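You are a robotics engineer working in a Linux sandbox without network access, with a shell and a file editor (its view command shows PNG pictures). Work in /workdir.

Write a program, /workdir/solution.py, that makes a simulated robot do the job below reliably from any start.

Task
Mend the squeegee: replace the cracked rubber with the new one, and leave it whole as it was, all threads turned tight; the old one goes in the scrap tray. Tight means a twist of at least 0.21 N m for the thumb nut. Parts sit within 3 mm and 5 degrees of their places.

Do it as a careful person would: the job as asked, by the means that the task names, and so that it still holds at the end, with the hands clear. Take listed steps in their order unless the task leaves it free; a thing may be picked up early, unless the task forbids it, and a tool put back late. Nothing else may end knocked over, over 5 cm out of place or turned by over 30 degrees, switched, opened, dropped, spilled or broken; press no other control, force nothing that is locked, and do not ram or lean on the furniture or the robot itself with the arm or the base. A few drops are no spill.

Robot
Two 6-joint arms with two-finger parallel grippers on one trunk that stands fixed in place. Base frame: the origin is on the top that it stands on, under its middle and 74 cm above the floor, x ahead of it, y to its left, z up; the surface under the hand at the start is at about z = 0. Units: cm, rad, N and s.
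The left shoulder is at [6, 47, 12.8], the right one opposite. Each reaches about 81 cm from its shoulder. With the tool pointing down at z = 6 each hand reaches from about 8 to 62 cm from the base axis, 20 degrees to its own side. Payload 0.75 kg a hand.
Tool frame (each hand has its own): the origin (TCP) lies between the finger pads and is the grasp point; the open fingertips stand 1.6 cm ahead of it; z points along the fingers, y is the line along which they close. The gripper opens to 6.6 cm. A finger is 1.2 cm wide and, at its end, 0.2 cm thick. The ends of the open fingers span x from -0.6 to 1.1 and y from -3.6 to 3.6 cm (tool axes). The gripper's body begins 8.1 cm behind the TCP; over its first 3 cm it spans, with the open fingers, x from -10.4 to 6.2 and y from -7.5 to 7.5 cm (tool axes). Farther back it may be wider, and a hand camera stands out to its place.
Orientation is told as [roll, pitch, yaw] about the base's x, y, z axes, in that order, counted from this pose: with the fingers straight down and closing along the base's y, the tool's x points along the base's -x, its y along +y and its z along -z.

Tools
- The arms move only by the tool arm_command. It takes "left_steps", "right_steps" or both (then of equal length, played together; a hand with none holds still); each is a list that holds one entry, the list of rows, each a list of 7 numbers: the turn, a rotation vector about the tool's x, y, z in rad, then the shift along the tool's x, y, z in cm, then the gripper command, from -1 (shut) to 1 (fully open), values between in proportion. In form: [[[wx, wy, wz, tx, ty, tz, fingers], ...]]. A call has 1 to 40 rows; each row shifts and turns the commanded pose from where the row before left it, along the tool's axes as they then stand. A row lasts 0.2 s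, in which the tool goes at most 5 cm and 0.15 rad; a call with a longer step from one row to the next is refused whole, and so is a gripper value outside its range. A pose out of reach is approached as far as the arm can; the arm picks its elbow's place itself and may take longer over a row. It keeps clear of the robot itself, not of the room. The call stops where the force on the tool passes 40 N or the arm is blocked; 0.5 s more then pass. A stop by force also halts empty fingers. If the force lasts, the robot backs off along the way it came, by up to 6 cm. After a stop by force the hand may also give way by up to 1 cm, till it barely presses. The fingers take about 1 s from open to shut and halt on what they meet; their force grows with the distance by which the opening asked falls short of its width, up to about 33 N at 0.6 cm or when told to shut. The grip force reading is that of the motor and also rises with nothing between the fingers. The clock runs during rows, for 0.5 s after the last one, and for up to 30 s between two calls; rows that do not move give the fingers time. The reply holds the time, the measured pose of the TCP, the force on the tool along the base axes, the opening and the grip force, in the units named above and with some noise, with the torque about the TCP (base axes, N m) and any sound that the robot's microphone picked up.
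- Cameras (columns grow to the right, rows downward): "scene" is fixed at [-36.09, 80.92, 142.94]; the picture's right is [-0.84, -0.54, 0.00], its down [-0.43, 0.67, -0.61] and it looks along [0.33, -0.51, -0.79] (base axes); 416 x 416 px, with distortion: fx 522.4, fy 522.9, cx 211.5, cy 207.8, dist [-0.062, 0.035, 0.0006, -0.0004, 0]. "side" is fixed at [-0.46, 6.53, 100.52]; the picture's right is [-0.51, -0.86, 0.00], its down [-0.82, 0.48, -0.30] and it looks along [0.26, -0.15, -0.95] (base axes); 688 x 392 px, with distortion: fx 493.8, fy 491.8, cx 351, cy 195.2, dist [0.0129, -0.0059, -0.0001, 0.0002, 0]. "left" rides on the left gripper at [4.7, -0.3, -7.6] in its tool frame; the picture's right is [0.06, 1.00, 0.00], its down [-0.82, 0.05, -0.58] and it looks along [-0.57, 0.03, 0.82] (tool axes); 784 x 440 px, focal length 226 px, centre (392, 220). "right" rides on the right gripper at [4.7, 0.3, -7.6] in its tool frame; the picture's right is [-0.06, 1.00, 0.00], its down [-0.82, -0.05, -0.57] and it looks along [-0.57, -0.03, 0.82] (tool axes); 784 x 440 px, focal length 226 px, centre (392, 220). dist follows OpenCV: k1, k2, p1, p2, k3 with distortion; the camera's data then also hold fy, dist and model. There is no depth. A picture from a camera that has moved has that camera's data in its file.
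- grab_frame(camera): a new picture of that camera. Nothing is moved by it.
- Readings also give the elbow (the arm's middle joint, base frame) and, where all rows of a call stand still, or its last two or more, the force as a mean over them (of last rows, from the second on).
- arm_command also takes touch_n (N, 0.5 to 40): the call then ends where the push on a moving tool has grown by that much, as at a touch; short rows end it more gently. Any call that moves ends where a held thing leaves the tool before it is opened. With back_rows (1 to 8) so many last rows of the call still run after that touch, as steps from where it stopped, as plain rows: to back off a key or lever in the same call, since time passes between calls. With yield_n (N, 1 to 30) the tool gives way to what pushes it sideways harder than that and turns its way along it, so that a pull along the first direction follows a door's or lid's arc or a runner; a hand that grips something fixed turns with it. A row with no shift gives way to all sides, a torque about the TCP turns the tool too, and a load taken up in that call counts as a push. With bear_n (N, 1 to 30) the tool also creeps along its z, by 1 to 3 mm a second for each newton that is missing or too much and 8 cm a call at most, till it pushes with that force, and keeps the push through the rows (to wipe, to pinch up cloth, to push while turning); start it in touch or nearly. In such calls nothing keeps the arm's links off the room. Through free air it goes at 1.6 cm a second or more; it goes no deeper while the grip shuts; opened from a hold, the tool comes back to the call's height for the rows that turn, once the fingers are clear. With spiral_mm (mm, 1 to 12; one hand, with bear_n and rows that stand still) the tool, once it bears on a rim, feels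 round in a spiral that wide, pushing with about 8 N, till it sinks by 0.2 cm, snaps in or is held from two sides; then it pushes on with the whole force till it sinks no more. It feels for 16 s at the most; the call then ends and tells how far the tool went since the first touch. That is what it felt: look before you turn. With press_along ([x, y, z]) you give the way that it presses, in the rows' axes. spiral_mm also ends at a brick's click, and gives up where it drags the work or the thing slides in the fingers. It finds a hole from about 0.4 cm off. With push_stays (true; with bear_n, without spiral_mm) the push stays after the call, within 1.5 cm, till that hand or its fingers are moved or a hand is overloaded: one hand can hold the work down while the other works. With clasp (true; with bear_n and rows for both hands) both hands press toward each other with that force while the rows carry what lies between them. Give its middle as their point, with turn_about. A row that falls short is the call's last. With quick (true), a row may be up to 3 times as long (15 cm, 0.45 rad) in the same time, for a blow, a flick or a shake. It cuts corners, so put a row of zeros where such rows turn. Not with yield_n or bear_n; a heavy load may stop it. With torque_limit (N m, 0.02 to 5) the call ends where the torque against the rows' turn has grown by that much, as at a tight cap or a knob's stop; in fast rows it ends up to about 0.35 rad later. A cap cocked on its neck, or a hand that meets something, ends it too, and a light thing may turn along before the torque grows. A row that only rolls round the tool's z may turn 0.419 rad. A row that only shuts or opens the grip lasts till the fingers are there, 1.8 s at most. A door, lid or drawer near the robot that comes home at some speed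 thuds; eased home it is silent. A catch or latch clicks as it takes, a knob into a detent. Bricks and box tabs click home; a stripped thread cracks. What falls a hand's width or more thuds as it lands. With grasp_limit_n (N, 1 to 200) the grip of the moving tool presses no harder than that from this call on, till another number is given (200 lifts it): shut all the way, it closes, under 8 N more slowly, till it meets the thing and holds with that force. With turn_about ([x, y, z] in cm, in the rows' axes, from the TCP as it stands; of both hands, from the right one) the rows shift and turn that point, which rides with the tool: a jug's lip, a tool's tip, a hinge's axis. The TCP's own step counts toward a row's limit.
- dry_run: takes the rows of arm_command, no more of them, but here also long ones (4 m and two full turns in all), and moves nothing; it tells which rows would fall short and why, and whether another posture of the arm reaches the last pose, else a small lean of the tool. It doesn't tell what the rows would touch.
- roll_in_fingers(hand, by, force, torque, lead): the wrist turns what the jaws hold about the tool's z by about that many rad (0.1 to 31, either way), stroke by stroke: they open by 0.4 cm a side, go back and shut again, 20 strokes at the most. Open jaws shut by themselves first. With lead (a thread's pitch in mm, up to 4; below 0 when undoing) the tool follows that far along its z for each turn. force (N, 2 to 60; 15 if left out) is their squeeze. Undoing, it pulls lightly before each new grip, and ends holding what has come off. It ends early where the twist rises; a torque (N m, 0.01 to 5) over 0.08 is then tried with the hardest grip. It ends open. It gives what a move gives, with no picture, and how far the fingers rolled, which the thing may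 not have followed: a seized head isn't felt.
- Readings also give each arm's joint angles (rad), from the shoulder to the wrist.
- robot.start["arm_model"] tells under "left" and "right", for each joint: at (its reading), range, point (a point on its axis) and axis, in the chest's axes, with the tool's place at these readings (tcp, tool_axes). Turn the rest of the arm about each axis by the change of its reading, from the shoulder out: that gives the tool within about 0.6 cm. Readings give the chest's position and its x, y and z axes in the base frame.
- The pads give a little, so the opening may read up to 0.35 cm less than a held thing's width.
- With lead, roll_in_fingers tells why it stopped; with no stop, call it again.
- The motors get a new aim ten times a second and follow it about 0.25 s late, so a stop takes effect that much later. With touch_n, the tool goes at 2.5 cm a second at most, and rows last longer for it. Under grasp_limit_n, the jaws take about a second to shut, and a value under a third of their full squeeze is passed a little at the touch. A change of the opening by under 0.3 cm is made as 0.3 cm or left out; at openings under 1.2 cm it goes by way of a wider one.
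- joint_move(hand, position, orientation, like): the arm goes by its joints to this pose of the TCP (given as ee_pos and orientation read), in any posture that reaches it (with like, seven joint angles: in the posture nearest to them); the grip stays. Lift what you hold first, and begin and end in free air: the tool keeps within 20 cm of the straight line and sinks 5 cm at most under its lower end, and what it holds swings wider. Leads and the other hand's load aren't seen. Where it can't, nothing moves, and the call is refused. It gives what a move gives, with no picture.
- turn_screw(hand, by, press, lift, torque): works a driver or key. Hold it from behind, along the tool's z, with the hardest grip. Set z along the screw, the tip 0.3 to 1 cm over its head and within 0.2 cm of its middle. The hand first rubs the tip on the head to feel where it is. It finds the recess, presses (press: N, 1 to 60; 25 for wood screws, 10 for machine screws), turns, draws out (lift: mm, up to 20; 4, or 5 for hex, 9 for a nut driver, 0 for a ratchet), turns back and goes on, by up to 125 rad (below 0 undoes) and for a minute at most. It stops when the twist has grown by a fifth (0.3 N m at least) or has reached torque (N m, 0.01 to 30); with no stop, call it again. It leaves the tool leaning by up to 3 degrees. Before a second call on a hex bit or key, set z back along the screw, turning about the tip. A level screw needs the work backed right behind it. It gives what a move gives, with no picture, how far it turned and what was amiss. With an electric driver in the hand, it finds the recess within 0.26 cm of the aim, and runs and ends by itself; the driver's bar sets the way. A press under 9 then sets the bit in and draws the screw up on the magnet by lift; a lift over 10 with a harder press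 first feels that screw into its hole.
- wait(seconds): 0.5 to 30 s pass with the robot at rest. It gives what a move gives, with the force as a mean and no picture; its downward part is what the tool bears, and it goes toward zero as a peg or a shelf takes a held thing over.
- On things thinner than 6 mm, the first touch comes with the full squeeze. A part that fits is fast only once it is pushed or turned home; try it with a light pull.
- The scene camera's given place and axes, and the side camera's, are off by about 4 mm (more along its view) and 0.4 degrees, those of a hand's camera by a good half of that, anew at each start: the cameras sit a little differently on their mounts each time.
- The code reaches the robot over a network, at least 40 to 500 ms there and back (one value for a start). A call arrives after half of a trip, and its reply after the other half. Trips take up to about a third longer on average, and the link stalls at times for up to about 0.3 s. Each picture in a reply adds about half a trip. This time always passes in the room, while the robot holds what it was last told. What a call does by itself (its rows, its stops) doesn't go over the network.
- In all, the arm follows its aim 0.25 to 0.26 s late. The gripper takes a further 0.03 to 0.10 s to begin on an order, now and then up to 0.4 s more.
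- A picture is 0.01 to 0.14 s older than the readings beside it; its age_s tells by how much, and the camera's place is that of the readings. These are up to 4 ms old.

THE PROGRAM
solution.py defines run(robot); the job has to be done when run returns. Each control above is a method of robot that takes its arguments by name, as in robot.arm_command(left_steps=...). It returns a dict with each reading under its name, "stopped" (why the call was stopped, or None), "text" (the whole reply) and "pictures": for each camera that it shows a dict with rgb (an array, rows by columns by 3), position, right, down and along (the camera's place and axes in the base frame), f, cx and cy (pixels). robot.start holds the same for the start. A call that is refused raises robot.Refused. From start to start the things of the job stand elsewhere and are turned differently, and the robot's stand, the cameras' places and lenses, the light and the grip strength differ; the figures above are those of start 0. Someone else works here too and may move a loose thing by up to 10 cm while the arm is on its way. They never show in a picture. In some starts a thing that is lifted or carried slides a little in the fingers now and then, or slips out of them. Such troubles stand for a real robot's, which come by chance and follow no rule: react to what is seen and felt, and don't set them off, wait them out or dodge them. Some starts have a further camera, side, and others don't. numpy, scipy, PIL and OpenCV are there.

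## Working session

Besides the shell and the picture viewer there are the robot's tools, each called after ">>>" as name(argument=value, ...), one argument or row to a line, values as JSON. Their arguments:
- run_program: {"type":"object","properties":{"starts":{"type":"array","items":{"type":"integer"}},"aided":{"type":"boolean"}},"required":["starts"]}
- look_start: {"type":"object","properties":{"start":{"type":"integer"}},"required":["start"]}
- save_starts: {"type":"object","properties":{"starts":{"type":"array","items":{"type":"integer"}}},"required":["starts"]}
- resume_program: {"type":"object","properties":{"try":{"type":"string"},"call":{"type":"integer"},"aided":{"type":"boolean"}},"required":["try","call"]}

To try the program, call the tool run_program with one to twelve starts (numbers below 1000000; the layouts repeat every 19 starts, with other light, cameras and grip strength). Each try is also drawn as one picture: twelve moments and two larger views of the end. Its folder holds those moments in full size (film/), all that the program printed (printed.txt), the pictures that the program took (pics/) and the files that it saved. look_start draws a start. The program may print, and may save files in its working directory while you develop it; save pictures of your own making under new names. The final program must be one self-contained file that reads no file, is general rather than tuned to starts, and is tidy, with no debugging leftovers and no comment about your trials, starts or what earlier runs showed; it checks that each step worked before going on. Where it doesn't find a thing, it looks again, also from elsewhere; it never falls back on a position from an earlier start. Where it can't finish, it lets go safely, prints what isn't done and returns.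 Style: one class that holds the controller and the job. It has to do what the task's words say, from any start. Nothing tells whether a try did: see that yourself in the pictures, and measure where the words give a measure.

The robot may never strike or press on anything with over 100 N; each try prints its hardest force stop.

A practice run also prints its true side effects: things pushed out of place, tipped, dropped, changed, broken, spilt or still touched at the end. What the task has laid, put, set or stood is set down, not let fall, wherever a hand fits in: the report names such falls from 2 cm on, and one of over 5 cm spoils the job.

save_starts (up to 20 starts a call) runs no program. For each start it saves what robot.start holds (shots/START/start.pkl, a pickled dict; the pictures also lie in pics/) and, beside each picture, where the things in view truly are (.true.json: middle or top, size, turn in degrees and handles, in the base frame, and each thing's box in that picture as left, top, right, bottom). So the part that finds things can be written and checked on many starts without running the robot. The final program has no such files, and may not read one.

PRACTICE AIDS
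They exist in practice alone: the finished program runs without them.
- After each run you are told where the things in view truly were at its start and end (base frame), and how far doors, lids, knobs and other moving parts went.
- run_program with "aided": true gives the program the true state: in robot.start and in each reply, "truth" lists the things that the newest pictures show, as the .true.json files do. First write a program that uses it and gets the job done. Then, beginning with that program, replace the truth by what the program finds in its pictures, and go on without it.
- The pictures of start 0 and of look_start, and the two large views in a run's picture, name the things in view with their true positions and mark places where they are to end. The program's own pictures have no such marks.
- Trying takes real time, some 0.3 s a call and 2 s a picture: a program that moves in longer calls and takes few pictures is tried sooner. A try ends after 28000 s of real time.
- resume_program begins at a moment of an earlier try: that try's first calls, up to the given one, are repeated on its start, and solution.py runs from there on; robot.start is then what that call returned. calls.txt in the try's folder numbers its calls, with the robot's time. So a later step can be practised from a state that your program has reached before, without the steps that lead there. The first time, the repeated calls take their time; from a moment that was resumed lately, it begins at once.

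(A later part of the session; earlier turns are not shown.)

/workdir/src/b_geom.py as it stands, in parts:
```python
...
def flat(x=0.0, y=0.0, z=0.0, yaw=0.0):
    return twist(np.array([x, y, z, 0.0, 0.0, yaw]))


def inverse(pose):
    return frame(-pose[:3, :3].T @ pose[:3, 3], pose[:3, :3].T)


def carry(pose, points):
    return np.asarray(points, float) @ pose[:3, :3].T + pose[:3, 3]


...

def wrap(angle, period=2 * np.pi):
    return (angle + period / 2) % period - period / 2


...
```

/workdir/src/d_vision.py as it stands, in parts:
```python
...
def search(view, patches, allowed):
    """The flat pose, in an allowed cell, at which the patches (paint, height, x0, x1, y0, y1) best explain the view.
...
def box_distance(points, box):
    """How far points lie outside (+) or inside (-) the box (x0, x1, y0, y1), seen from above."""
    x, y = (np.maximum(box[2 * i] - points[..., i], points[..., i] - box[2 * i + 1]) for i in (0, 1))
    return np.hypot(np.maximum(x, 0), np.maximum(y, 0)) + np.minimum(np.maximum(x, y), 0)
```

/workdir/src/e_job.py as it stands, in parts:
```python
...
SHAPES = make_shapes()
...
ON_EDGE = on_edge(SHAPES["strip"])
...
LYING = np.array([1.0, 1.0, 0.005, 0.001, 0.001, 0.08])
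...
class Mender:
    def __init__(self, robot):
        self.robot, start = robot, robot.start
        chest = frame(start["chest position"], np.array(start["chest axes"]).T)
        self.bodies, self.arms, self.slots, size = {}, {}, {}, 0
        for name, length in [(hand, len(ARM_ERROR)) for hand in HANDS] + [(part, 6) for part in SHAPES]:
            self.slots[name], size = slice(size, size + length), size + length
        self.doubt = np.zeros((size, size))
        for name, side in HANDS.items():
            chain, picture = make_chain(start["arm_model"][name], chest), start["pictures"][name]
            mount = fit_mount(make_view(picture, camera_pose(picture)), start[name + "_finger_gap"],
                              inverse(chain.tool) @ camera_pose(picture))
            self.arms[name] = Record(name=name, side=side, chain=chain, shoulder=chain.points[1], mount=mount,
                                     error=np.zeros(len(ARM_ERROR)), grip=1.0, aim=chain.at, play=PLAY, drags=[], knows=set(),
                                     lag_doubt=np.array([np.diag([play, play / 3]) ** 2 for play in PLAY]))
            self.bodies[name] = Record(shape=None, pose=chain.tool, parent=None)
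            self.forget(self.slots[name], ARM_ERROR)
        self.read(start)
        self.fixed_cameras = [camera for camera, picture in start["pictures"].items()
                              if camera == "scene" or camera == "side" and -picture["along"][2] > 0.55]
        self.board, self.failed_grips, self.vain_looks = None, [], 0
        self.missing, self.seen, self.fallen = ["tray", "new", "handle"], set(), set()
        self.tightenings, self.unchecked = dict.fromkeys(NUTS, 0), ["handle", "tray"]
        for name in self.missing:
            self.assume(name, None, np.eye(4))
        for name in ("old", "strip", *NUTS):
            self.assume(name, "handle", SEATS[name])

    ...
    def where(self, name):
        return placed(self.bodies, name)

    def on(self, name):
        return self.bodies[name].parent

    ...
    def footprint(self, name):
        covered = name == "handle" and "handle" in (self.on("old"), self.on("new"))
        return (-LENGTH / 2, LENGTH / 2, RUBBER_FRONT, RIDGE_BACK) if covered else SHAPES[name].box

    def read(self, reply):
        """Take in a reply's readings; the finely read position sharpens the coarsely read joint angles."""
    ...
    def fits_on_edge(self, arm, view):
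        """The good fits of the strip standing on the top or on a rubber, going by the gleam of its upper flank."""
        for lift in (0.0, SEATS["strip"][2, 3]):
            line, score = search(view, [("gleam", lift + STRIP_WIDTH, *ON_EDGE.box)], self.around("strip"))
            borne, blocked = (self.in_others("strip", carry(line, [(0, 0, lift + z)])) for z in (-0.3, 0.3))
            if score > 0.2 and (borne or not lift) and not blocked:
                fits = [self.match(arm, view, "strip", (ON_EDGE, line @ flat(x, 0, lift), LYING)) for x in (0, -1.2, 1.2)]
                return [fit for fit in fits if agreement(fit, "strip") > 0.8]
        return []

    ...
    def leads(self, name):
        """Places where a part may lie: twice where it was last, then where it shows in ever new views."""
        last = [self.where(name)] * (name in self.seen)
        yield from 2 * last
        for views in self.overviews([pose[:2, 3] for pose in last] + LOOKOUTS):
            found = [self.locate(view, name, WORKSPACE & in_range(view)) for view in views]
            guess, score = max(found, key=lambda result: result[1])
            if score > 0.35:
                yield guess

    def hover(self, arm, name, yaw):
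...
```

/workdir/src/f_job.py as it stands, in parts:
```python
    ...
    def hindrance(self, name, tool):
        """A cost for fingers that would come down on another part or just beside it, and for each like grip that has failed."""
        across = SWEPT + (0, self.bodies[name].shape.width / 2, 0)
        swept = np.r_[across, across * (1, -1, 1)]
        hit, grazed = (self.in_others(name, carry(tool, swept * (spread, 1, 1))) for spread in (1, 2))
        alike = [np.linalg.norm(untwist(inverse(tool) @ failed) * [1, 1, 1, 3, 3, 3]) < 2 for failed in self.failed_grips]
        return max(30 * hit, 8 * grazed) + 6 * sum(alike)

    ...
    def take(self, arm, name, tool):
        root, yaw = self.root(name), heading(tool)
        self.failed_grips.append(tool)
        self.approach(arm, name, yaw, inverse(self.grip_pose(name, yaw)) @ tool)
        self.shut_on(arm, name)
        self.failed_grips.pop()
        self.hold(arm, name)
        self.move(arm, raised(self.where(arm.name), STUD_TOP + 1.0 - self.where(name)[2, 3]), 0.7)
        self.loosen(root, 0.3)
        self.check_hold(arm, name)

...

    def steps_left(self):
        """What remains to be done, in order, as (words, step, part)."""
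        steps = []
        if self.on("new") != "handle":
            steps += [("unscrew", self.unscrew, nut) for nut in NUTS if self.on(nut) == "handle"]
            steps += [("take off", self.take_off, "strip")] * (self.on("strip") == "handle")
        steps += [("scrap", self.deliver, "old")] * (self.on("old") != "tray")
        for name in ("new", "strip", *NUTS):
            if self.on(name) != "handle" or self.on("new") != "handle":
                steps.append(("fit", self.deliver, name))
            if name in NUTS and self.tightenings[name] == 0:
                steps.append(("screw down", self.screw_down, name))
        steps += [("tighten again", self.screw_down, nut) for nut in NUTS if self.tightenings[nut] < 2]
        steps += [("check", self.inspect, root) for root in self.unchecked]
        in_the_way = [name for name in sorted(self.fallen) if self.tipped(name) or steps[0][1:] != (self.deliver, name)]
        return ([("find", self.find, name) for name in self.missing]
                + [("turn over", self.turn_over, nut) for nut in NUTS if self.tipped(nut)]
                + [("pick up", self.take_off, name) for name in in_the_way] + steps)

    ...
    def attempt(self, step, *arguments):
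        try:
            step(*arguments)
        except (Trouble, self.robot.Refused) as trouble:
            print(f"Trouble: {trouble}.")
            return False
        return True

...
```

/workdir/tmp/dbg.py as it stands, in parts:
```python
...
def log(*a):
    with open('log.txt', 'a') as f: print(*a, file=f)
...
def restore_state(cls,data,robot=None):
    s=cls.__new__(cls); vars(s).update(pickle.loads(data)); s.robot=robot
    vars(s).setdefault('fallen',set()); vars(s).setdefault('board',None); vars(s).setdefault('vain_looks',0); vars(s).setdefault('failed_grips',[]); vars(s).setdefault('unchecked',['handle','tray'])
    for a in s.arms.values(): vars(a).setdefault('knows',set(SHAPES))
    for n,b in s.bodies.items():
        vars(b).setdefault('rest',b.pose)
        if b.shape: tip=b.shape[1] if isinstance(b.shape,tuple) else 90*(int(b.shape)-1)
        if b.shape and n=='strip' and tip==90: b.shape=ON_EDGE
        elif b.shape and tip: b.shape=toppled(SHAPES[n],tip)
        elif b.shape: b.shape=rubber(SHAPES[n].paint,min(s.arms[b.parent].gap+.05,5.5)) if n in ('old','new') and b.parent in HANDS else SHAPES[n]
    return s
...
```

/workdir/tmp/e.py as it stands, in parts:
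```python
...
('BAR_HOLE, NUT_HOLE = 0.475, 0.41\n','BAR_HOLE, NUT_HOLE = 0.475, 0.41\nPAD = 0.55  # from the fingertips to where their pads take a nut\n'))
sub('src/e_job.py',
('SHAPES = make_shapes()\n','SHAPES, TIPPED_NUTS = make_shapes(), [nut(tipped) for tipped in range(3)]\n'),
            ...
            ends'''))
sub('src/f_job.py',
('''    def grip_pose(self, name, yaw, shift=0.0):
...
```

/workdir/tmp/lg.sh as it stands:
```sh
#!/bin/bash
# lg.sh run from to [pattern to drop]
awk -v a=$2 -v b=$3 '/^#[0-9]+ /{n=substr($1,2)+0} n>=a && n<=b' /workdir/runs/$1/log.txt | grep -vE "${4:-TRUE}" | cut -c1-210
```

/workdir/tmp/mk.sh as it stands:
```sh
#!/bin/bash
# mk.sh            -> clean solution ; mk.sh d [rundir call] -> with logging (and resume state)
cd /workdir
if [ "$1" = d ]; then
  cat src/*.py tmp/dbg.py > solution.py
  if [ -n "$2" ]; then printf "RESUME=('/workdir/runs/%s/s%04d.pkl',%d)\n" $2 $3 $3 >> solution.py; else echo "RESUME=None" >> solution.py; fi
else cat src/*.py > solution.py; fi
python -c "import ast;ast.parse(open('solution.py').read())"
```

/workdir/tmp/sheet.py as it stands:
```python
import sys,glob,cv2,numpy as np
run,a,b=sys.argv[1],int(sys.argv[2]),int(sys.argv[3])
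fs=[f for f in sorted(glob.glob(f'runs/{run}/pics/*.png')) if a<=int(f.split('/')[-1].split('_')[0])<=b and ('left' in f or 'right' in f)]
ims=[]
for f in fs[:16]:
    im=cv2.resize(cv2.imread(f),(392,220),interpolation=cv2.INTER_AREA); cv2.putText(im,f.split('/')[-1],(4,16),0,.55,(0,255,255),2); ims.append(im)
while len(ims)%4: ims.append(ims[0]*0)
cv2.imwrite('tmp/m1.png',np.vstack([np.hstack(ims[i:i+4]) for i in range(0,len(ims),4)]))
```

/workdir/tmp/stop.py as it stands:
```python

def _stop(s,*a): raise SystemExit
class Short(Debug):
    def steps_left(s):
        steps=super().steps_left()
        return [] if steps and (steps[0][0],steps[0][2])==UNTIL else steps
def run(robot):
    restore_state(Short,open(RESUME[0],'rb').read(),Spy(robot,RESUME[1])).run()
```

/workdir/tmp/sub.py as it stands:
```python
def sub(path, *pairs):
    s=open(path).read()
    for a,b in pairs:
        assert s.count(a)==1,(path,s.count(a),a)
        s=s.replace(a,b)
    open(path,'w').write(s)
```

View /workdir/tmp/m1.png

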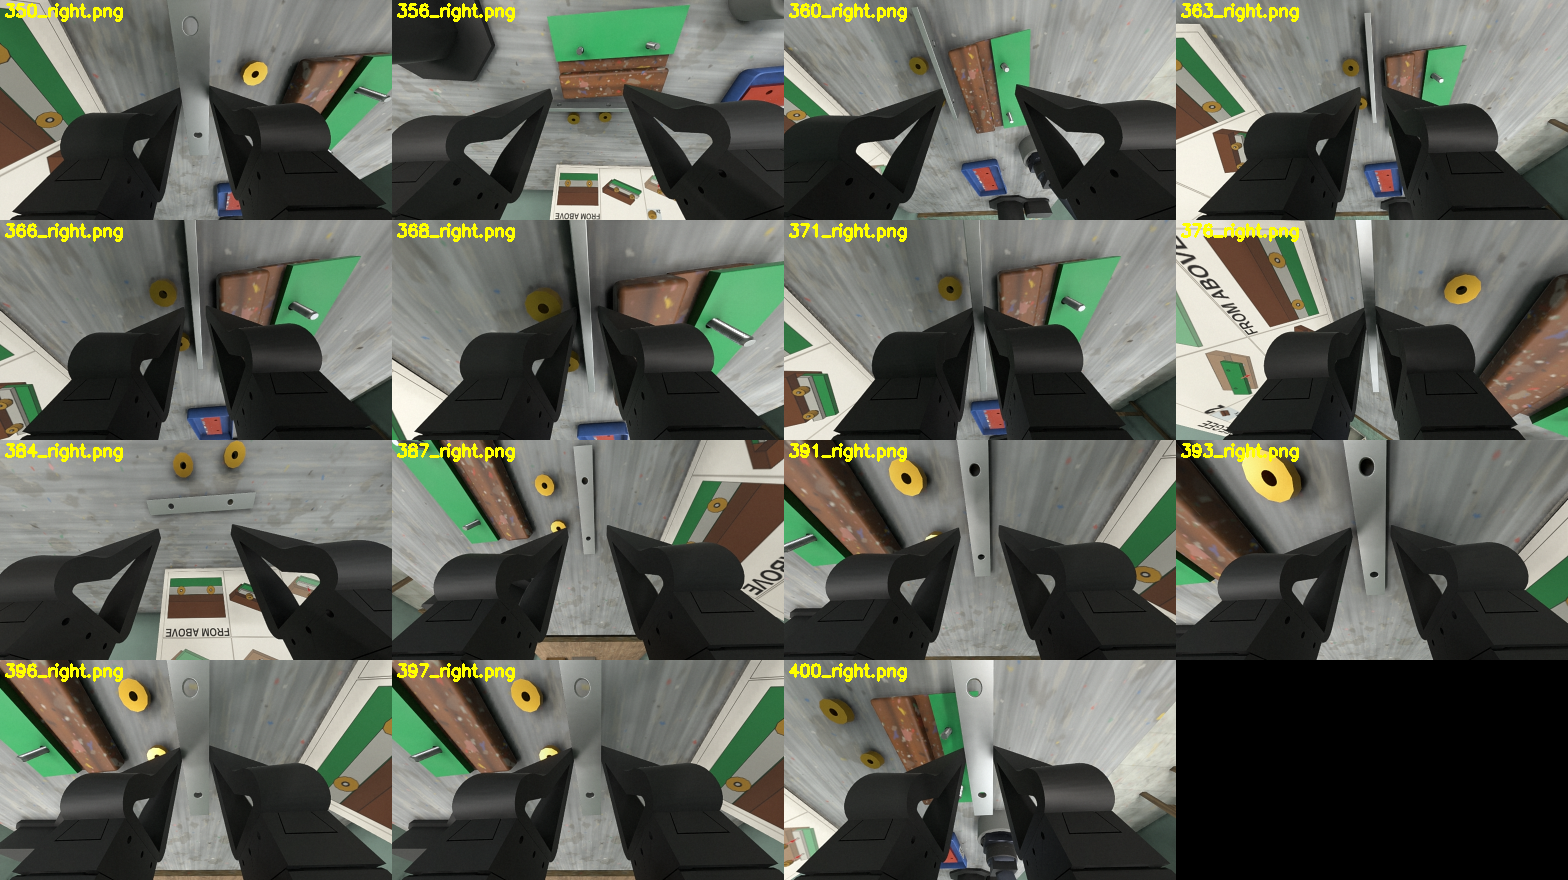

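```bash
cd /workdir && python - <<'E'
import glob,re
for f in sorted(glob.glob('runs/0[3-5]*/log.txt')):
    L=open(f).read().split('\n')
    for i,l in enumerate(L):
        if l.startswith('== lose old'):
            prev=[x for x in L[max(0,i-12):i] if 'left the tool' in x and x.startswith('#')]
            nxt=[x for x in L[i:] if x.startswith('== ') and x.split()[1] in('find','deliver','take_off','lose')][1:3]
            if prev and nxt and 'old' not in nxt[-1]:
                print(f, re.search(r'pos \S+ \S+ \S+',prev[-1])[0], nxt)
E
```

```text
runs/046_start160/log.txt pos [25.86, 26.62, 8.6] ['== find old @258', '== deliver new @261']
```

```bash
cd /workdir && cat runs/052_start212/printed.txt | cut -c1-170; grep -nE "^== (lose|find|push_clear|take_off|deliver)|TROUBLE|^   -> (left|right)" runs/052_start212/log.txt | tail -42 | cut -c1-150
```

```text
Not done: fit the clamp strip; fit the first thumb nut; screw down the first thumb nut; fit the second thumb nut; screw down the second thumb nut; tighten again the first
975:!! TROUBLE in approach the clamp strip doesn't show where it should be
979:== deliver strip @375
980:== push_clear strip @375
982:   -> right 1.65 cost 5.5 0.0 True
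984:   -> right 1.65 cost 5.5 3.0 True
1004:!! TROUBLE in approach the clamp strip doesn't show where it should be
1008:== deliver strip @382
1009:== push_clear strip @382
1011:   -> right 1.65 cost 11.5 0.0 True
1013:   -> right 1.65 cost 12.4 0.0 True
1034:!! TROUBLE in approach the clamp strip doesn't show where it should be
1038:== deliver strip @389
1039:== push_clear strip @389
1041:   -> left 4.8 cost 11.5 0.0 True
1043:   -> right 1.65 cost 11.5 3.0 True
1063:!! TROUBLE in approach the clamp strip doesn't show where it should be
1067:== deliver strip @396
1068:== push_clear strip @396
1070:   -> left 4.8 cost 11.5 0.0 True
1072:   -> right 1.65 cost 15.3 3.0 True
1092:!! TROUBLE in approach the clamp strip doesn't show where it should be
1096:== deliver strip @403
1097:== push_clear strip @403
1099:   -> left 4.8 cost 11.4 0.0 True
1101:   -> left 4.8 cost 11.4 101.7 False
1117:!! TROUBLE in approach the clamp strip has been moved
1119:== take_off strip @407
1120:== push_clear strip @407
1122:   -> right 1.65 cost 6.4 0.0 True
1124:   -> right 1.65 cost 6.4 0.0 True
1139:!! TROUBLE in approach the clamp strip isn't where it was
1141:== find strip @411
1156:== deliver strip @414
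1157:== push_clear strip @414
1159:   -> right 1.65 cost 12.2 0.0 True
1161:   -> right 1.65 cost 15.2 3.0 True
1193:!! TROUBLE in approach the right arm was stopped (stopped in row 4 (right hand): the force on the tool passed its limit at 40 N (the readings are
1197:== deliver strip @427
1198:== push_clear strip @427
1200:   -> right 1.65 cost 12.0 0.0 True
1202:   -> right 1.65 cost 12.0 6.0 True
1227:!! TROUBLE in approach the right arm was stopped (stopped in row 4 (right hand): the force on the tool passed its limit at 44 N (the readings are
```

```bash
cd /workdir && tmp/mk.sh && python - <<'E'
import ast,re,collections
s=open('solution.py').read(); t=ast.parse(s)
names=set()
for n in ast.walk(t):
    if isinstance(n,ast.FunctionDef): names.add(n.name)
for n in t.body:
    if isinstance(n,ast.Assign):
        for x in ast.walk(n.targets[0]):
            if isinstance(x,ast.Name): names.add(x.id)
print([n for n in names if len(re.findall(r'\b'+n+r'\b',s))<2])
print(collections.Counter(min(len(l)//10*10,150) for l in s.split('\n') if len(l)>=110))
E
python -m pyflakes solution.py 2>&1 | head
```

```text
['__init__']
Counter({110: 85, 120: 32, 130: 9, 140: 4})
python3.13: No module named pyflakes
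```

```bash
cd /workdir && tmp/lg.sh 052_start212 360 382 "TRUE|^     to" | cut -c1-170 | head -60; python tmp/sheet.py 052_start212 366 432
```

```text
#360 t=597.7 r 17  pos [3.6, -16.72, 13.11] q6 0.536 F [0.1, -0.7, 0.2] Tz 0.04 gap 6.57 0.1   
== sight right strip @360
#361 grab right
   fit strip  {'strip': '58/120+27/56'} tool [-0. -0. -0.  0.  0. -0.]
   fit strip guess0 {'strip': '58/120+27/56'} tool [-0.01 -0.   -0.    0.    0.   -0.  ]
   fit strip guess0 {'strip': '88/120+40/56'} tool [-0.01 -0.01  0.    0.    0.    0.  ]
   fit strip guess0 {'strip': '85/120+40/56'} tool [ 0.02 -0.05 -0.01  0.   -0.   -0.  ]
   fit strip guess0 {'strip': '0/120+27/56'} tool [-0.01 -0.04 -0.02 -0.   -0.    0.  ]
   fit strip guess0 {'strip': '88/120+40/56'} tool [-0. -0.  0.  0. -0. -0.]
       strip None [3.49, -15.27, 0.45, -11.14, 4.0, -84.84]
   -> True
== deliver strip @361
== push_clear strip @361
== plan strip .. @361
   -> right 1.66 cost 0.4 0.0 True
== plan strip .. @361
   -> right 1.66 cost 0.4 0.0 True
== approach right strip 1.6607859299296908 .. @361
#362 t=601.0 r 3  pos [3.59, -16.72, 13.13] q6 0.536 F [1.2, -3.6, -1.8] Tz 0.02 gap 3.56 0.0   
#363 t=603.2 r 8  pos [4.13, -16.88, 12.92] q6 0.005 F [0.2, -0.2, -2.6] Tz 0.0 gap 3.56 0.0   
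== sight right strip @363
#364 grab right
   fit strip  {'strip': '57/120+27/56'} tool [ 0.02 -0.06 -0.    0.    0.   -0.  ]
   fit strip guess0 {'strip': '56/120+16/56'} tool [-0.02 -0.02  0.    0.   -0.    0.  ]
   fit strip guess0 {'strip': '60/120+24/56'} tool [ 0.   -0.03  0.    0.    0.   -0.  ]
   fit strip guess0 {'strip': '56/120+27/56'} tool [ 0.04  0.04 -0.01 -0.   -0.   -0.  ]
   fit strip guess0 {'strip': '61/113+11/48'} tool [-0.02 -0.03 -0.01  0.   -0.   -0.  ]
       strip None [3.37, -15.28, 0.48, -12.24, 3.78, -85.21]
   -> True
#365 t=606.7 r 7  pos [4.17, -15.43, 8.69] q6 -0.281 F [-0.3, 2.6, 0.8] Tz 0.02 gap 3.56 0.0   
#366 t=608.5 r 6  pos [4.11, -15.56, 5.97] q6 -0.311 F [0.2, -2.4, -1.6] Tz -0.07 gap 3.56 0.1   
#367 grab right
   fit strip  {'strip': '49/103+11/48'} tool [-0.05 -0.09 -0.04  0.   -0.   -0.  ]
!! TROUBLE in approach the clamp strip doesn't show where it should be
== recover @367
#368 t=610.7 r 7  pos [5.03, -15.54, 8.67] q6 -0.024 F [0.3, 5.0, -0.9] Tz 0.04 gap 3.56 0.1   
== deliver strip @368
== push_clear strip @368
== plan strip .. @368
   -> right 1.65 cost 5.5 0.0 True
== plan strip .. @368
   -> right 1.65 cost 6.3 0.0 True
== approach right strip 1.654311876056227 .. @368
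#369 t=612.1 r 3  pos [5.03, -15.55, 8.67] q6 -0.024 F [-0.5, 4.7, -1.1] Tz -0.01 gap 3.56 0.0   
#370 t=613.9 r 6  pos [3.7, -16.97, 12.94] q6 0.009 F [-1.4, 2.6, 0.2] Tz -0.02 gap 3.56 0.1   
== sight right strip @370
#371 grab right
   fit strip  {'strip': '54/120+30/56'} tool [ 0.01 -0.03 -0.01  0.    0.   -0.  ]
   fit strip guess0 {'strip': '57/120+17/56'} tool [-0.01 -0.02  0.02  0.    0.    0.  ]
   fit strip guess0 {'strip': '55/120+35/56'} tool [ 0.01 -0.02  0.01  0.    0.   -0.  ]
   fit strip guess0 {'strip': '56/120+26/56'} tool [ 0.04 -0.04 -0.01  0.   -0.   -0.  ]
   fit strip guess0 {'strip': '61/113+10/48'} tool [-0.02 -0.03 -0.01  0.   -0.   -0.  ]
       strip None [3.35, -15.27, 0.47, -12.98, 3.83, -85.29]
   -> True
#372 t=617.6 r 7  pos [3.88, -15.64, 8.73] q6 -0.293 F [-0.4, -1.2, -2.4] Tz -0.09 gap 3.56 0.1   
#373 t=619.4 r 6  pos [3.88, -15.64, 5.99] q6 -0.335 F [-0.5, -6.0, -2.4] Tz -0.07 gap 3.56 0.0   
#374 grab right
   fit strip  {'strip': '49/103+12/48'} tool [-0.07 -0.09 -0.05  0.   -0.   -0.  ]
!! TROUBLE in approach the clamp strip doesn't show where it should be
== recover @374
```

View /workdir/tmp/m1.png

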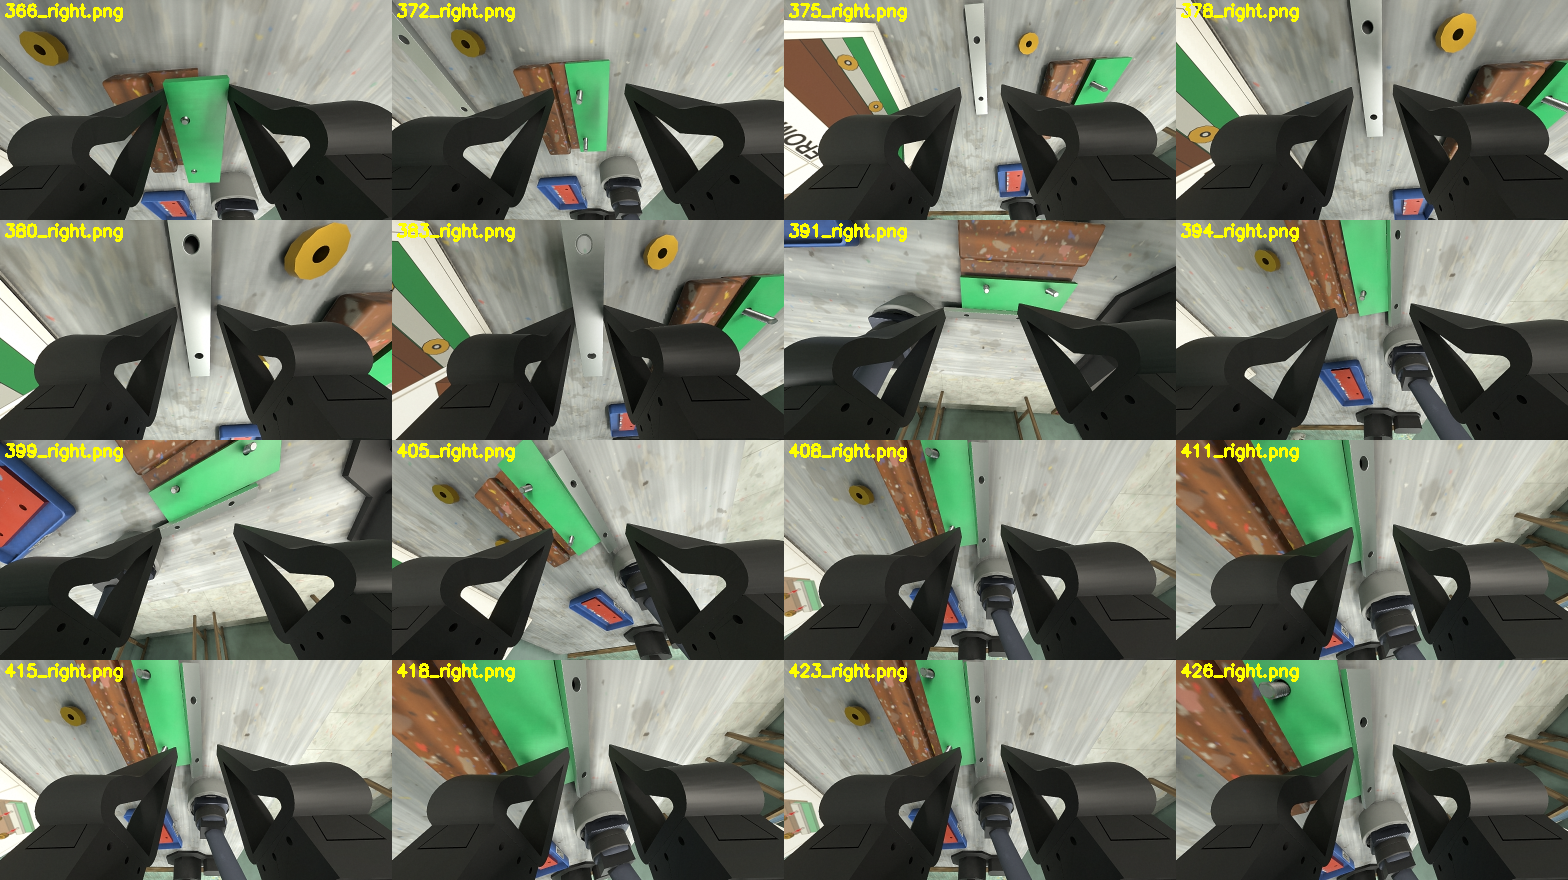

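```bash
cd /workdir && cat tmp/mkdrop.sh; cat tmp/drop*.py | head -60; cat tmp/sub.py; ls runs/052_start212/s0*.pkl | tr '\n' ' ' | sed 's/runs.052_start212.//g'; sed -n '383,402p' runs/052_start212/calls.txt | tr '\n' ';'
```

```text
#!/bin/bash
cd /workdir; tmp/mk.sh d $2 $3; cat tmp/drop2.py >> solution.py; echo "SEED,DROPS=0,dict($1)" >> solution.py
sed -i 's/print(f"Trouble: {trouble}.")/pass/' solution.py

class Dropper(Debug):
    def run(s):
        rng=np.random.default_rng(SEED)
        nut=NUT
        for trial in range(TRIALS):
            log('=== TRIAL',trial)
            try:
                way,_=s.plan(nut,[])
                s.take(way.arm,nut,way.tool); arm=way.arm
                spot=s.tipping_spot(arm)
                s.travel(arm,s.tool_for(nut,raised(spot,7)))
                lean=rng.uniform(-.8,.7)
                s.move(arm,s.tool_for(nut,raised(spot,rng.uniform(2.5,6)))@twist(np.array([0,0,0,0,lean,0])))
                s.open_for(arm,nut); s.lose(nut); s.rise(arm)
            except Trouble as t:
                log('!! harness',t); s.attempt(s.recover)
            for _ in range(8):
                steps=[x for x in s.steps_left() if x[0] in ('find','turn over','pick up')]
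                if not steps: break
                if not s.attempt(*steps[0][1:]): s.attempt(s.recover)
            log('=== END',trial,[(t['name'],t.get('tilt')) for t in s.robot.truth or [] if 'thumb' in t['name']])
def run(robot):
    restore_state(Dropper,open(RESUME[0],'rb').read(),Spy(robot,RESUME[1])).run()

class Dropper(Debug):
    def drop(s,arm,name):
        s.left=getattr(s,'left',None) or dict(DROPS)
        if not hasattr(s,'rng'): s.rng=np.random.default_rng(int(abs(s.robot.start['left_ee_pos'][0]*1000+s.robot.start['right_ee_pos'][1]*77))+SEED)
        if s.left.get(name,0)<=0: return
        s.left[name]-=1; r=s.rng
        goal=s.goals(name)[s.easiest_goal(arm,name)]
        spread=(3,3.5) if name in NUTS else (6,5.5)
        at=raised(goal,r.uniform(5.3,7.3)-goal[2,3])@flat(r.uniform(-1,1)*spread[0],r.uniform(-1,1)*spread[1],0,r.normal()*.2)
        end=s.near(arm,s.tool_for(name,at)); a=r.uniform(0,6.28)
        start=s.near(arm,frame((3*np.cos(a),3*np.sin(a),0))@end)
        s.travel(arm,start); s.reach(arm,start,.5)
        log('=== DROP',name,s.robot.n,short(inverse(goal)@at))
        arm.grip=float(np.clip(2*(arm.gap+1.5)/FULL_GAP-1,-1,1))
        s.move(arm,end,1.5,touching=True)
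        s.set_gap(arm,1.1); s.lose(name)
        raise Trouble('harness drop')
    def slip_on(s,arm,name): s.drop(arm,name); super().slip_on(arm,name)
    def lay_in_tray(s,arm,name): s.drop(arm,name); super().lay_in_tray(arm,name)
def run(robot):
    if RESUME: restore_state(Dropper,open(RESUME[0],'rb').read(),Spy(robot,RESUME[1])).run()
    else: Dropper(Spy(robot)).run()
import sys,re
L=open(f'/workdir/runs/{sys.argv[1]}/log.txt').read().split('\n')
last=None; tilts=[]
for l in L:
    if l.startswith('#') and 'grab' in l: tilts=[]
    if 'TRUE thumb' in l: tilts.append(l.split()[-3])
    if re.match(r'^(===|!!|== (find|turn_over|take_off|lose))',l): print(l[:110])
    m=re.match(r'^       (nut\d~*) None',l)
    if m and (m.group(1),tuple(tilts))!=last: last=(m.group(1),tuple(tilts)); print('      seen',*last)
import sys,re,glob
NAMES={'old':'cracked rubber','new':'new rubber','strip':'clamp strip','nut0':'thumb nut','nut1':'thumb nut'}
for f in sorted(glob.glob(f'/workdir/runs/{sys.argv[1]}*/log.txt')):
    L=open(f).read().split('\n'); print('-----',f.split('/')[-2]); cur=None; out=''
def sub(path, *pairs):
    s=open(path).read()
    for a,b in pairs:
        assert s.count(a)==1,(path,s.count(a),a)
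        s=s.replace(a,b)
    open(path,'w').write(s)
s0004.pkl s0009.pkl s0015.pkl s0020.pkl s0103.pkl s0186.pkl s0209.pkl s0234.pkl s0250.pkl s0253.pkl s0277.pkl s0293.pkl s0296.pkl s0329.pkl s0344.pkl s0361.pkl s0367.pkl s0368.pkl s0374.pkl s0375.pkl s0381.pkl s0382.pkl s0388.pkl s0389.pkl s0395.pkl s0396.pkl s0402.pkl s0403.pkl s0407.pkl s0411.pkl s0414.pkl s0426.pkl s0427.pkl s0436.pkl 383 633.8 s arm_command;384 635.6 s arm_command;385 635.7 s grab_frame;386 639.2 s arm_command;387 641.2 s arm_command;388 641.3 s grab_frame;389 643.4 s arm_command;390 644.8 s arm_command;391 646.6 s arm_command;392 646.7 s grab_frame;393 650.2 s arm_command;394 652.0 s arm_command;395 652.1 s grab_frame;396 654.3 s arm_command;397 655.7 s arm_command;398 657.5 s arm_command;399 657.6 s grab_frame;400 661.2 s arm_command;401 662.9 s arm_command;402 663.0 s grab_frame;
```

```bash
cd /workdir && sed -n '360p;375p' runs/052_start212/calls.txt && python - <<'E'
exec(open('tmp/sub.py').read())
sub('src/b_geom.py',('''def wrap(angle''','''def aligned(pose, other):
    """A pose or the same turned end for end, whichever points more like the other."""
    return pose @ flat(yaw=np.pi * (pose[:2, 0] @ other[:2, 0] < 0))


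def wrap(angle'''))
sub('src/e_job.py',
('self.board, self.failed_grips, self.vain_looks = None, [], 0','self.board, self.failed_grips, self.vain_looks = None, {name: [] for name in SHAPES}, 0'),
('''(ON_EDGE, line @ flat(x, 0, lift), LYING)) for x in (0, -1.2, 1.2)]''','''(ON_EDGE, line @ flat(x, 0, lift), LYING)) for x in (0, -1.2, 1.2)]'''),
('''            borne, blocked = (self''','''            line = aligned(line, self.where("strip"))
            borne, blocked = (self'''),
('''                yield guess
''','''                yield aligned(guess, self.where(name)) if name == "strip" else guess
'''))
sub('src/f_job.py',
('for failed in self.failed_grips]','for failed in self.failed_grips[name]]'),
('self.failed_grips.append(tool)','self.failed_grips[name].append(tool)'),
('self.failed_grips.pop()','self.failed_grips[name].clear()'),
('''    def steps_left(self):''','''    def rubbers_over_strip(self):
        """The rubber that has to come off because the strip has fallen at the squeegee and can't be gripped there."""
        gap = box_distance(carry(inverse(self.where("handle")), self.where("strip")[:3, 3]), self.footprint("handle"))
        stuck = "strip" in self.fallen and gap < 5 and len(self.failed_grips["strip"]) >= 3
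        return [rubber for rubber in ("old", "new") if stuck and self.on(rubber) == "handle"]

    def steps_left(self):'''),
('''                + [("pick up",''','''                + [("take off", self.take_off, rubber) for rubber in self.rubbers_over_strip()]
                + [("pick up",'''),
('except (Trouble, self.robot.Refused) as trouble:','except (Trouble, self.robot.Refused, ValueError, cv2.error) as trouble:'))
sub('tmp/dbg.py',("    for a in s.arms.values(): vars(a).setdefault('knows'","    if isinstance(s.failed_grips,list): s.failed_grips={n:list(s.failed_grips) if n=='strip' else [] for n in SHAPES}\n    for a in s.arms.values(): vars(a).setdefault('knows'"))
E
grep -n "def search(view" -A28 src/d_vision.py | grep -n "best = " ; tmp/mk.sh d 052_start212 375; cat tmp/until.sh
```

```text
360 597.7 s arm_command
375 621.6 s arm_command
10:323-    best = (None, -np.inf)
25:338-            best = (flat(*cells[cell], yaw=yaw), score[cell])
#!/bin/bash
# until.sh run call words part
cd /workdir; tmp/mk.sh d $1 $2; cat tmp/stop.py >> solution.py; echo "UNTIL=('$3','$4')" >> solution.py
```

```bash
cd /workdir && tmp/until.sh 052_start212 375 fit nut0 && tail -3 solution.py
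```

```text
def run(robot):
    restore_state(Short,open(RESUME[0],'rb').read(),Spy(robot,RESUME[1])).run()
UNTIL=('fit','nut0')
```

>>> resume_program(
  try="052_start212",
  call=375,
  aided=true,
)

```text
start 212: the program ran to its end; ended at 867 s after 167 calls; force stops 0; side effects: none; picture: runs/055_start212/film.png
truly, at the start (base frame, cm): squeegee handle middle [11.9, -18.2, 2.2], turned -83.0 degrees; new rubber middle [30.6, -6.8, 0.5], turned -164.0 degrees; clamp strip middle [8.7, -18.5, 2.2], turned -83.0 degrees; thumb nut middle [8.1, -13.6, 3.3], turned -83.0 degrees; thumb nut middle [9.2, -23.5, 3.3], turned -83.0 degrees; cracked rubber middle [7.3, -18.7, 1.4], turned -83.0 degrees; scrap top [15.4, 17.4, 0.4], turned -81.0 degrees; lid middle [57.0, 79.0, 8.1], turned -80.0 degrees; empty brown ink tub middle [57.0, 79.0, 4.1], turned -80.0 degrees; squeegee leaflet middle [53.4, -9.2, 13.3], turned -89.0 degrees
truly, at the end (base frame, cm): squeegee handle middle [35.3, -16.3, 2.2], turned -86.0 degrees; new rubber middle [30.6, -16.6, 1.4], turned -86.0 degrees; clamp strip middle [32.1, -16.4, 2.2], turned -86.0 degrees; thumb nut middle [22.7, -17.7, 0.8], turned 32.0 degrees; thumb nut middle [22.7, -28.6, 0.8], turned 10.0 degrees; cracked rubber middle [15.4, 17.5, 0.9], turned 99.0 degrees; scrap top [15.4, 17.4, 0.4], turned -81.0 degrees; scrap tray middle [15.4, 17.4, 1.3], turned -81.0 degrees; lid middle [57.0, 79.0, 8.1], turned -80.0 degrees
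Trouble: the clamp strip doesn't show where it should be.
Trouble: the clamp strip isn't where it was.
Trouble: the squeegee isn't where it was.
The squeegee is mended.
```

```bash
cd /workdir && grep -nE "^== (lose|find|take_off|deliver|set_down)|TROUBLE|^   -> (left|right)" runs/055_start212/log.txt | cut -c1-130 | head -30; n=$(grep -n "== take_off new" runs/055_start212/log.txt | head -1 | cut -d: -f1); sed -n "$n,+75p" runs/055_start212/log.txt | grep -vE "TRUE (thumb|scrap|crack|lid|empty)|^     to" | cut -c1-170; python tmp/sheet.py 055_start212 0 1000; ls runs/055_start212/pics | head -4
```

```text
5:== deliver strip @378
8:   -> right 1.65 cost 5.9 0.0 True
10:   -> right 1.65 cost 5.9 3.0 True
46:!! TROUBLE in approach the clamp strip doesn't show where it should be
50:== take_off new @385
53:   -> right 1.66 cost 0.0 0.0 True
125:== set_down right new .. @400
159:== take_off strip @409
162:   -> right 1.66 cost 6.3 0.0 True
164:   -> right 1.66 cost 6.3 0.0 True
185:!! TROUBLE in approach the clamp strip isn't where it was
187:== find strip @413
205:== take_off strip @416
208:   -> right 1.89 cost 1.4 0.0 True
210:   -> right 1.89 cost 1.4 0.0 True
275:== set_down right strip .. @429
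310:== deliver new @438
313:   -> right 1.65 cost 0.2 0.0 True
417:!! TROUBLE in peek the squeegee isn't where it was
423:== set_down right new .. @457
455:== find handle @465
506:== deliver new @476
509:   -> right 1.15 cost 0.4 0.0 True
695:== deliver strip @508
698:   -> right 1.36 cost 0.3 0.0 True
== take_off new @385
== push_clear new @385
== plan new .. @385
   -> right 1.66 cost 0.0 0.0 True
== approach right new 1.6622615040131747 .. @385
#386 t=641.6 r 3  pos [5.26, -18.58, 8.55] q6 -0.028 F [-0.4, -1.9, -0.5] Tz 0.0 gap 6.57 0.1   
#387 t=643.3 r 6  pos [11.67, -19.47, 12.88] q6 -0.279 F [0.3, -0.7, -2.4] Tz 0.0 gap 6.57 0.1   
== sight right handle @387
#388 grab right
      TRUE squeegee handle [12.5, -17.6, 2.2] -85.0 0 [0.0, 4.3]
      TRUE new rubber [7.9, -18.1, 1.4] -85.0 11 [0.4, 2.4]
      TRUE clamp strip [3.6, -15.2, 1.0] -86.0 34 [0.0, 2.1]
   fit handle  {'handle': '57/57+72/78', 'new': '16/59+30/54'} tool [-0.01  0.01  0.05 -0.    0.   -0.  ]
   fit handle guess0 {'handle': '57/57+72/78', 'new': '16/59+25/53'} tool [ 0.04  0.    0.05 -0.    0.   -0.  ]
   fit handle guess0 {'handle': '13/48+9/75', 'new': '58/72+37/67'} tool [ 0.07  0.01  0.2  -0.    0.01  0.  ]
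       handle None [9.43, -17.94, 0.0, -0.09, 0.17, -84.85]
       new handle [-0.05, -1.43, 0.9, 0.03, 0.08, 0.73]
   -> True
#389 t=645.9 r 6  pos [8.16, -18.27, 8.73] q6 -0.159 F [-0.9, -0.7, -0.6] Tz -0.06 gap 6.57 0.1   
#390 t=647.7 r 6  pos [8.23, -18.21, 6.29] q6 -0.168 F [0.2, 1.4, -0.9] Tz -0.02 gap 6.57 0.0   
#391 grab right
      TRUE squeegee handle [12.5, -17.6, 2.2] -85.0 0 [0.0, 4.3]
      TRUE new rubber [7.9, -18.1, 1.4] -85.0 11 [0.4, 2.4]
      TRUE clamp strip [3.6, -15.2, 1.0] -86.0 34 [0.0, 2.1]
   fit handle  {'handle': '29/29+54/64', 'new': '56/105+19/45'} tool [ 0.01 -0.02 -0.01 -0.    0.    0.  ]
       handle None [9.41, -17.95, 0.0, -0.09, 0.17, -84.71]
       new handle [-0.04, -1.38, 0.89, 0.0, 0.03, 0.07]
#392 t=649.9 r 7  pos [8.18, -18.28, 2.89] q6 -0.15 F [-0.6, -1.7, -0.2] Tz 0.03 gap 6.57 0.0   
#393 grab right
      TRUE squeegee handle [12.6, -17.6, 2.2] -85.0 0 [0.0, 4.3]
      TRUE new rubber [8.0, -18.0, 1.4] -85.0 12 [0.4, 2.4]
      TRUE clamp strip [1.3, -15.6, 0.4] -72.0 0 [0.0, 0.8]
   fit handle  {'handle': '24/24+48/64', 'new': '94/96+12/42'} tool [-0.02  0.08  0.02 -0.   -0.   -0.  ]
       handle None [9.48, -17.9, 0.0, -0.06, 0.17, -85.11]
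       new handle [0.02, -1.29, 0.89, 0.0, -0.0, -0.17]
#394 t=651.7 r 5  pos [8.57, -18.05, 2.92] q6 -0.147 F [0.0, -3.4, -0.7] Tz 0.09 gap 6.57 0.0   
#395 t=653.3 r 5  pos [8.5, -18.18, 2.79] q6 -0.147 F [-0.6, 0.0, -1.9] Tz 0.0 gap 6.57 0.1   
#396 t=654.7 r 3  pos [8.47, -18.22, 2.81] q6 -0.147 F [0.9, -0.9, 0.6] Tz -0.01 gap 5.24 33.0   
#397 t=657.5 r 11  pos [8.45, -18.41, 6.93] q6 -0.15 F [-0.8, 5.0, -3.9] Tz 0.03 gap 5.24 32.7   
#398 grab right
      TRUE squeegee handle [12.7, -17.8, 6.3] -86.0 1 [4.0, 8.6]
      TRUE new rubber [8.1, -18.2, 5.5] -86.0 11 [4.5, 6.6]
      TRUE clamp strip [1.3, -15.6, 0.4] -72.0 0 [0.0, 0.8]
   fit right  {'new': '86/88+18/57'} tool [ 0.  0.  0. -0.  0.  0.]
== free_spot right new () @398
#399 grab scene
#400 grab side
   -> [31.0, -17.0, 0.0, 0.0, 0.0, -85.31]
== set_down right new .. @400
426_scene.json
426_scene.png
427_side.json
427_side.png
```

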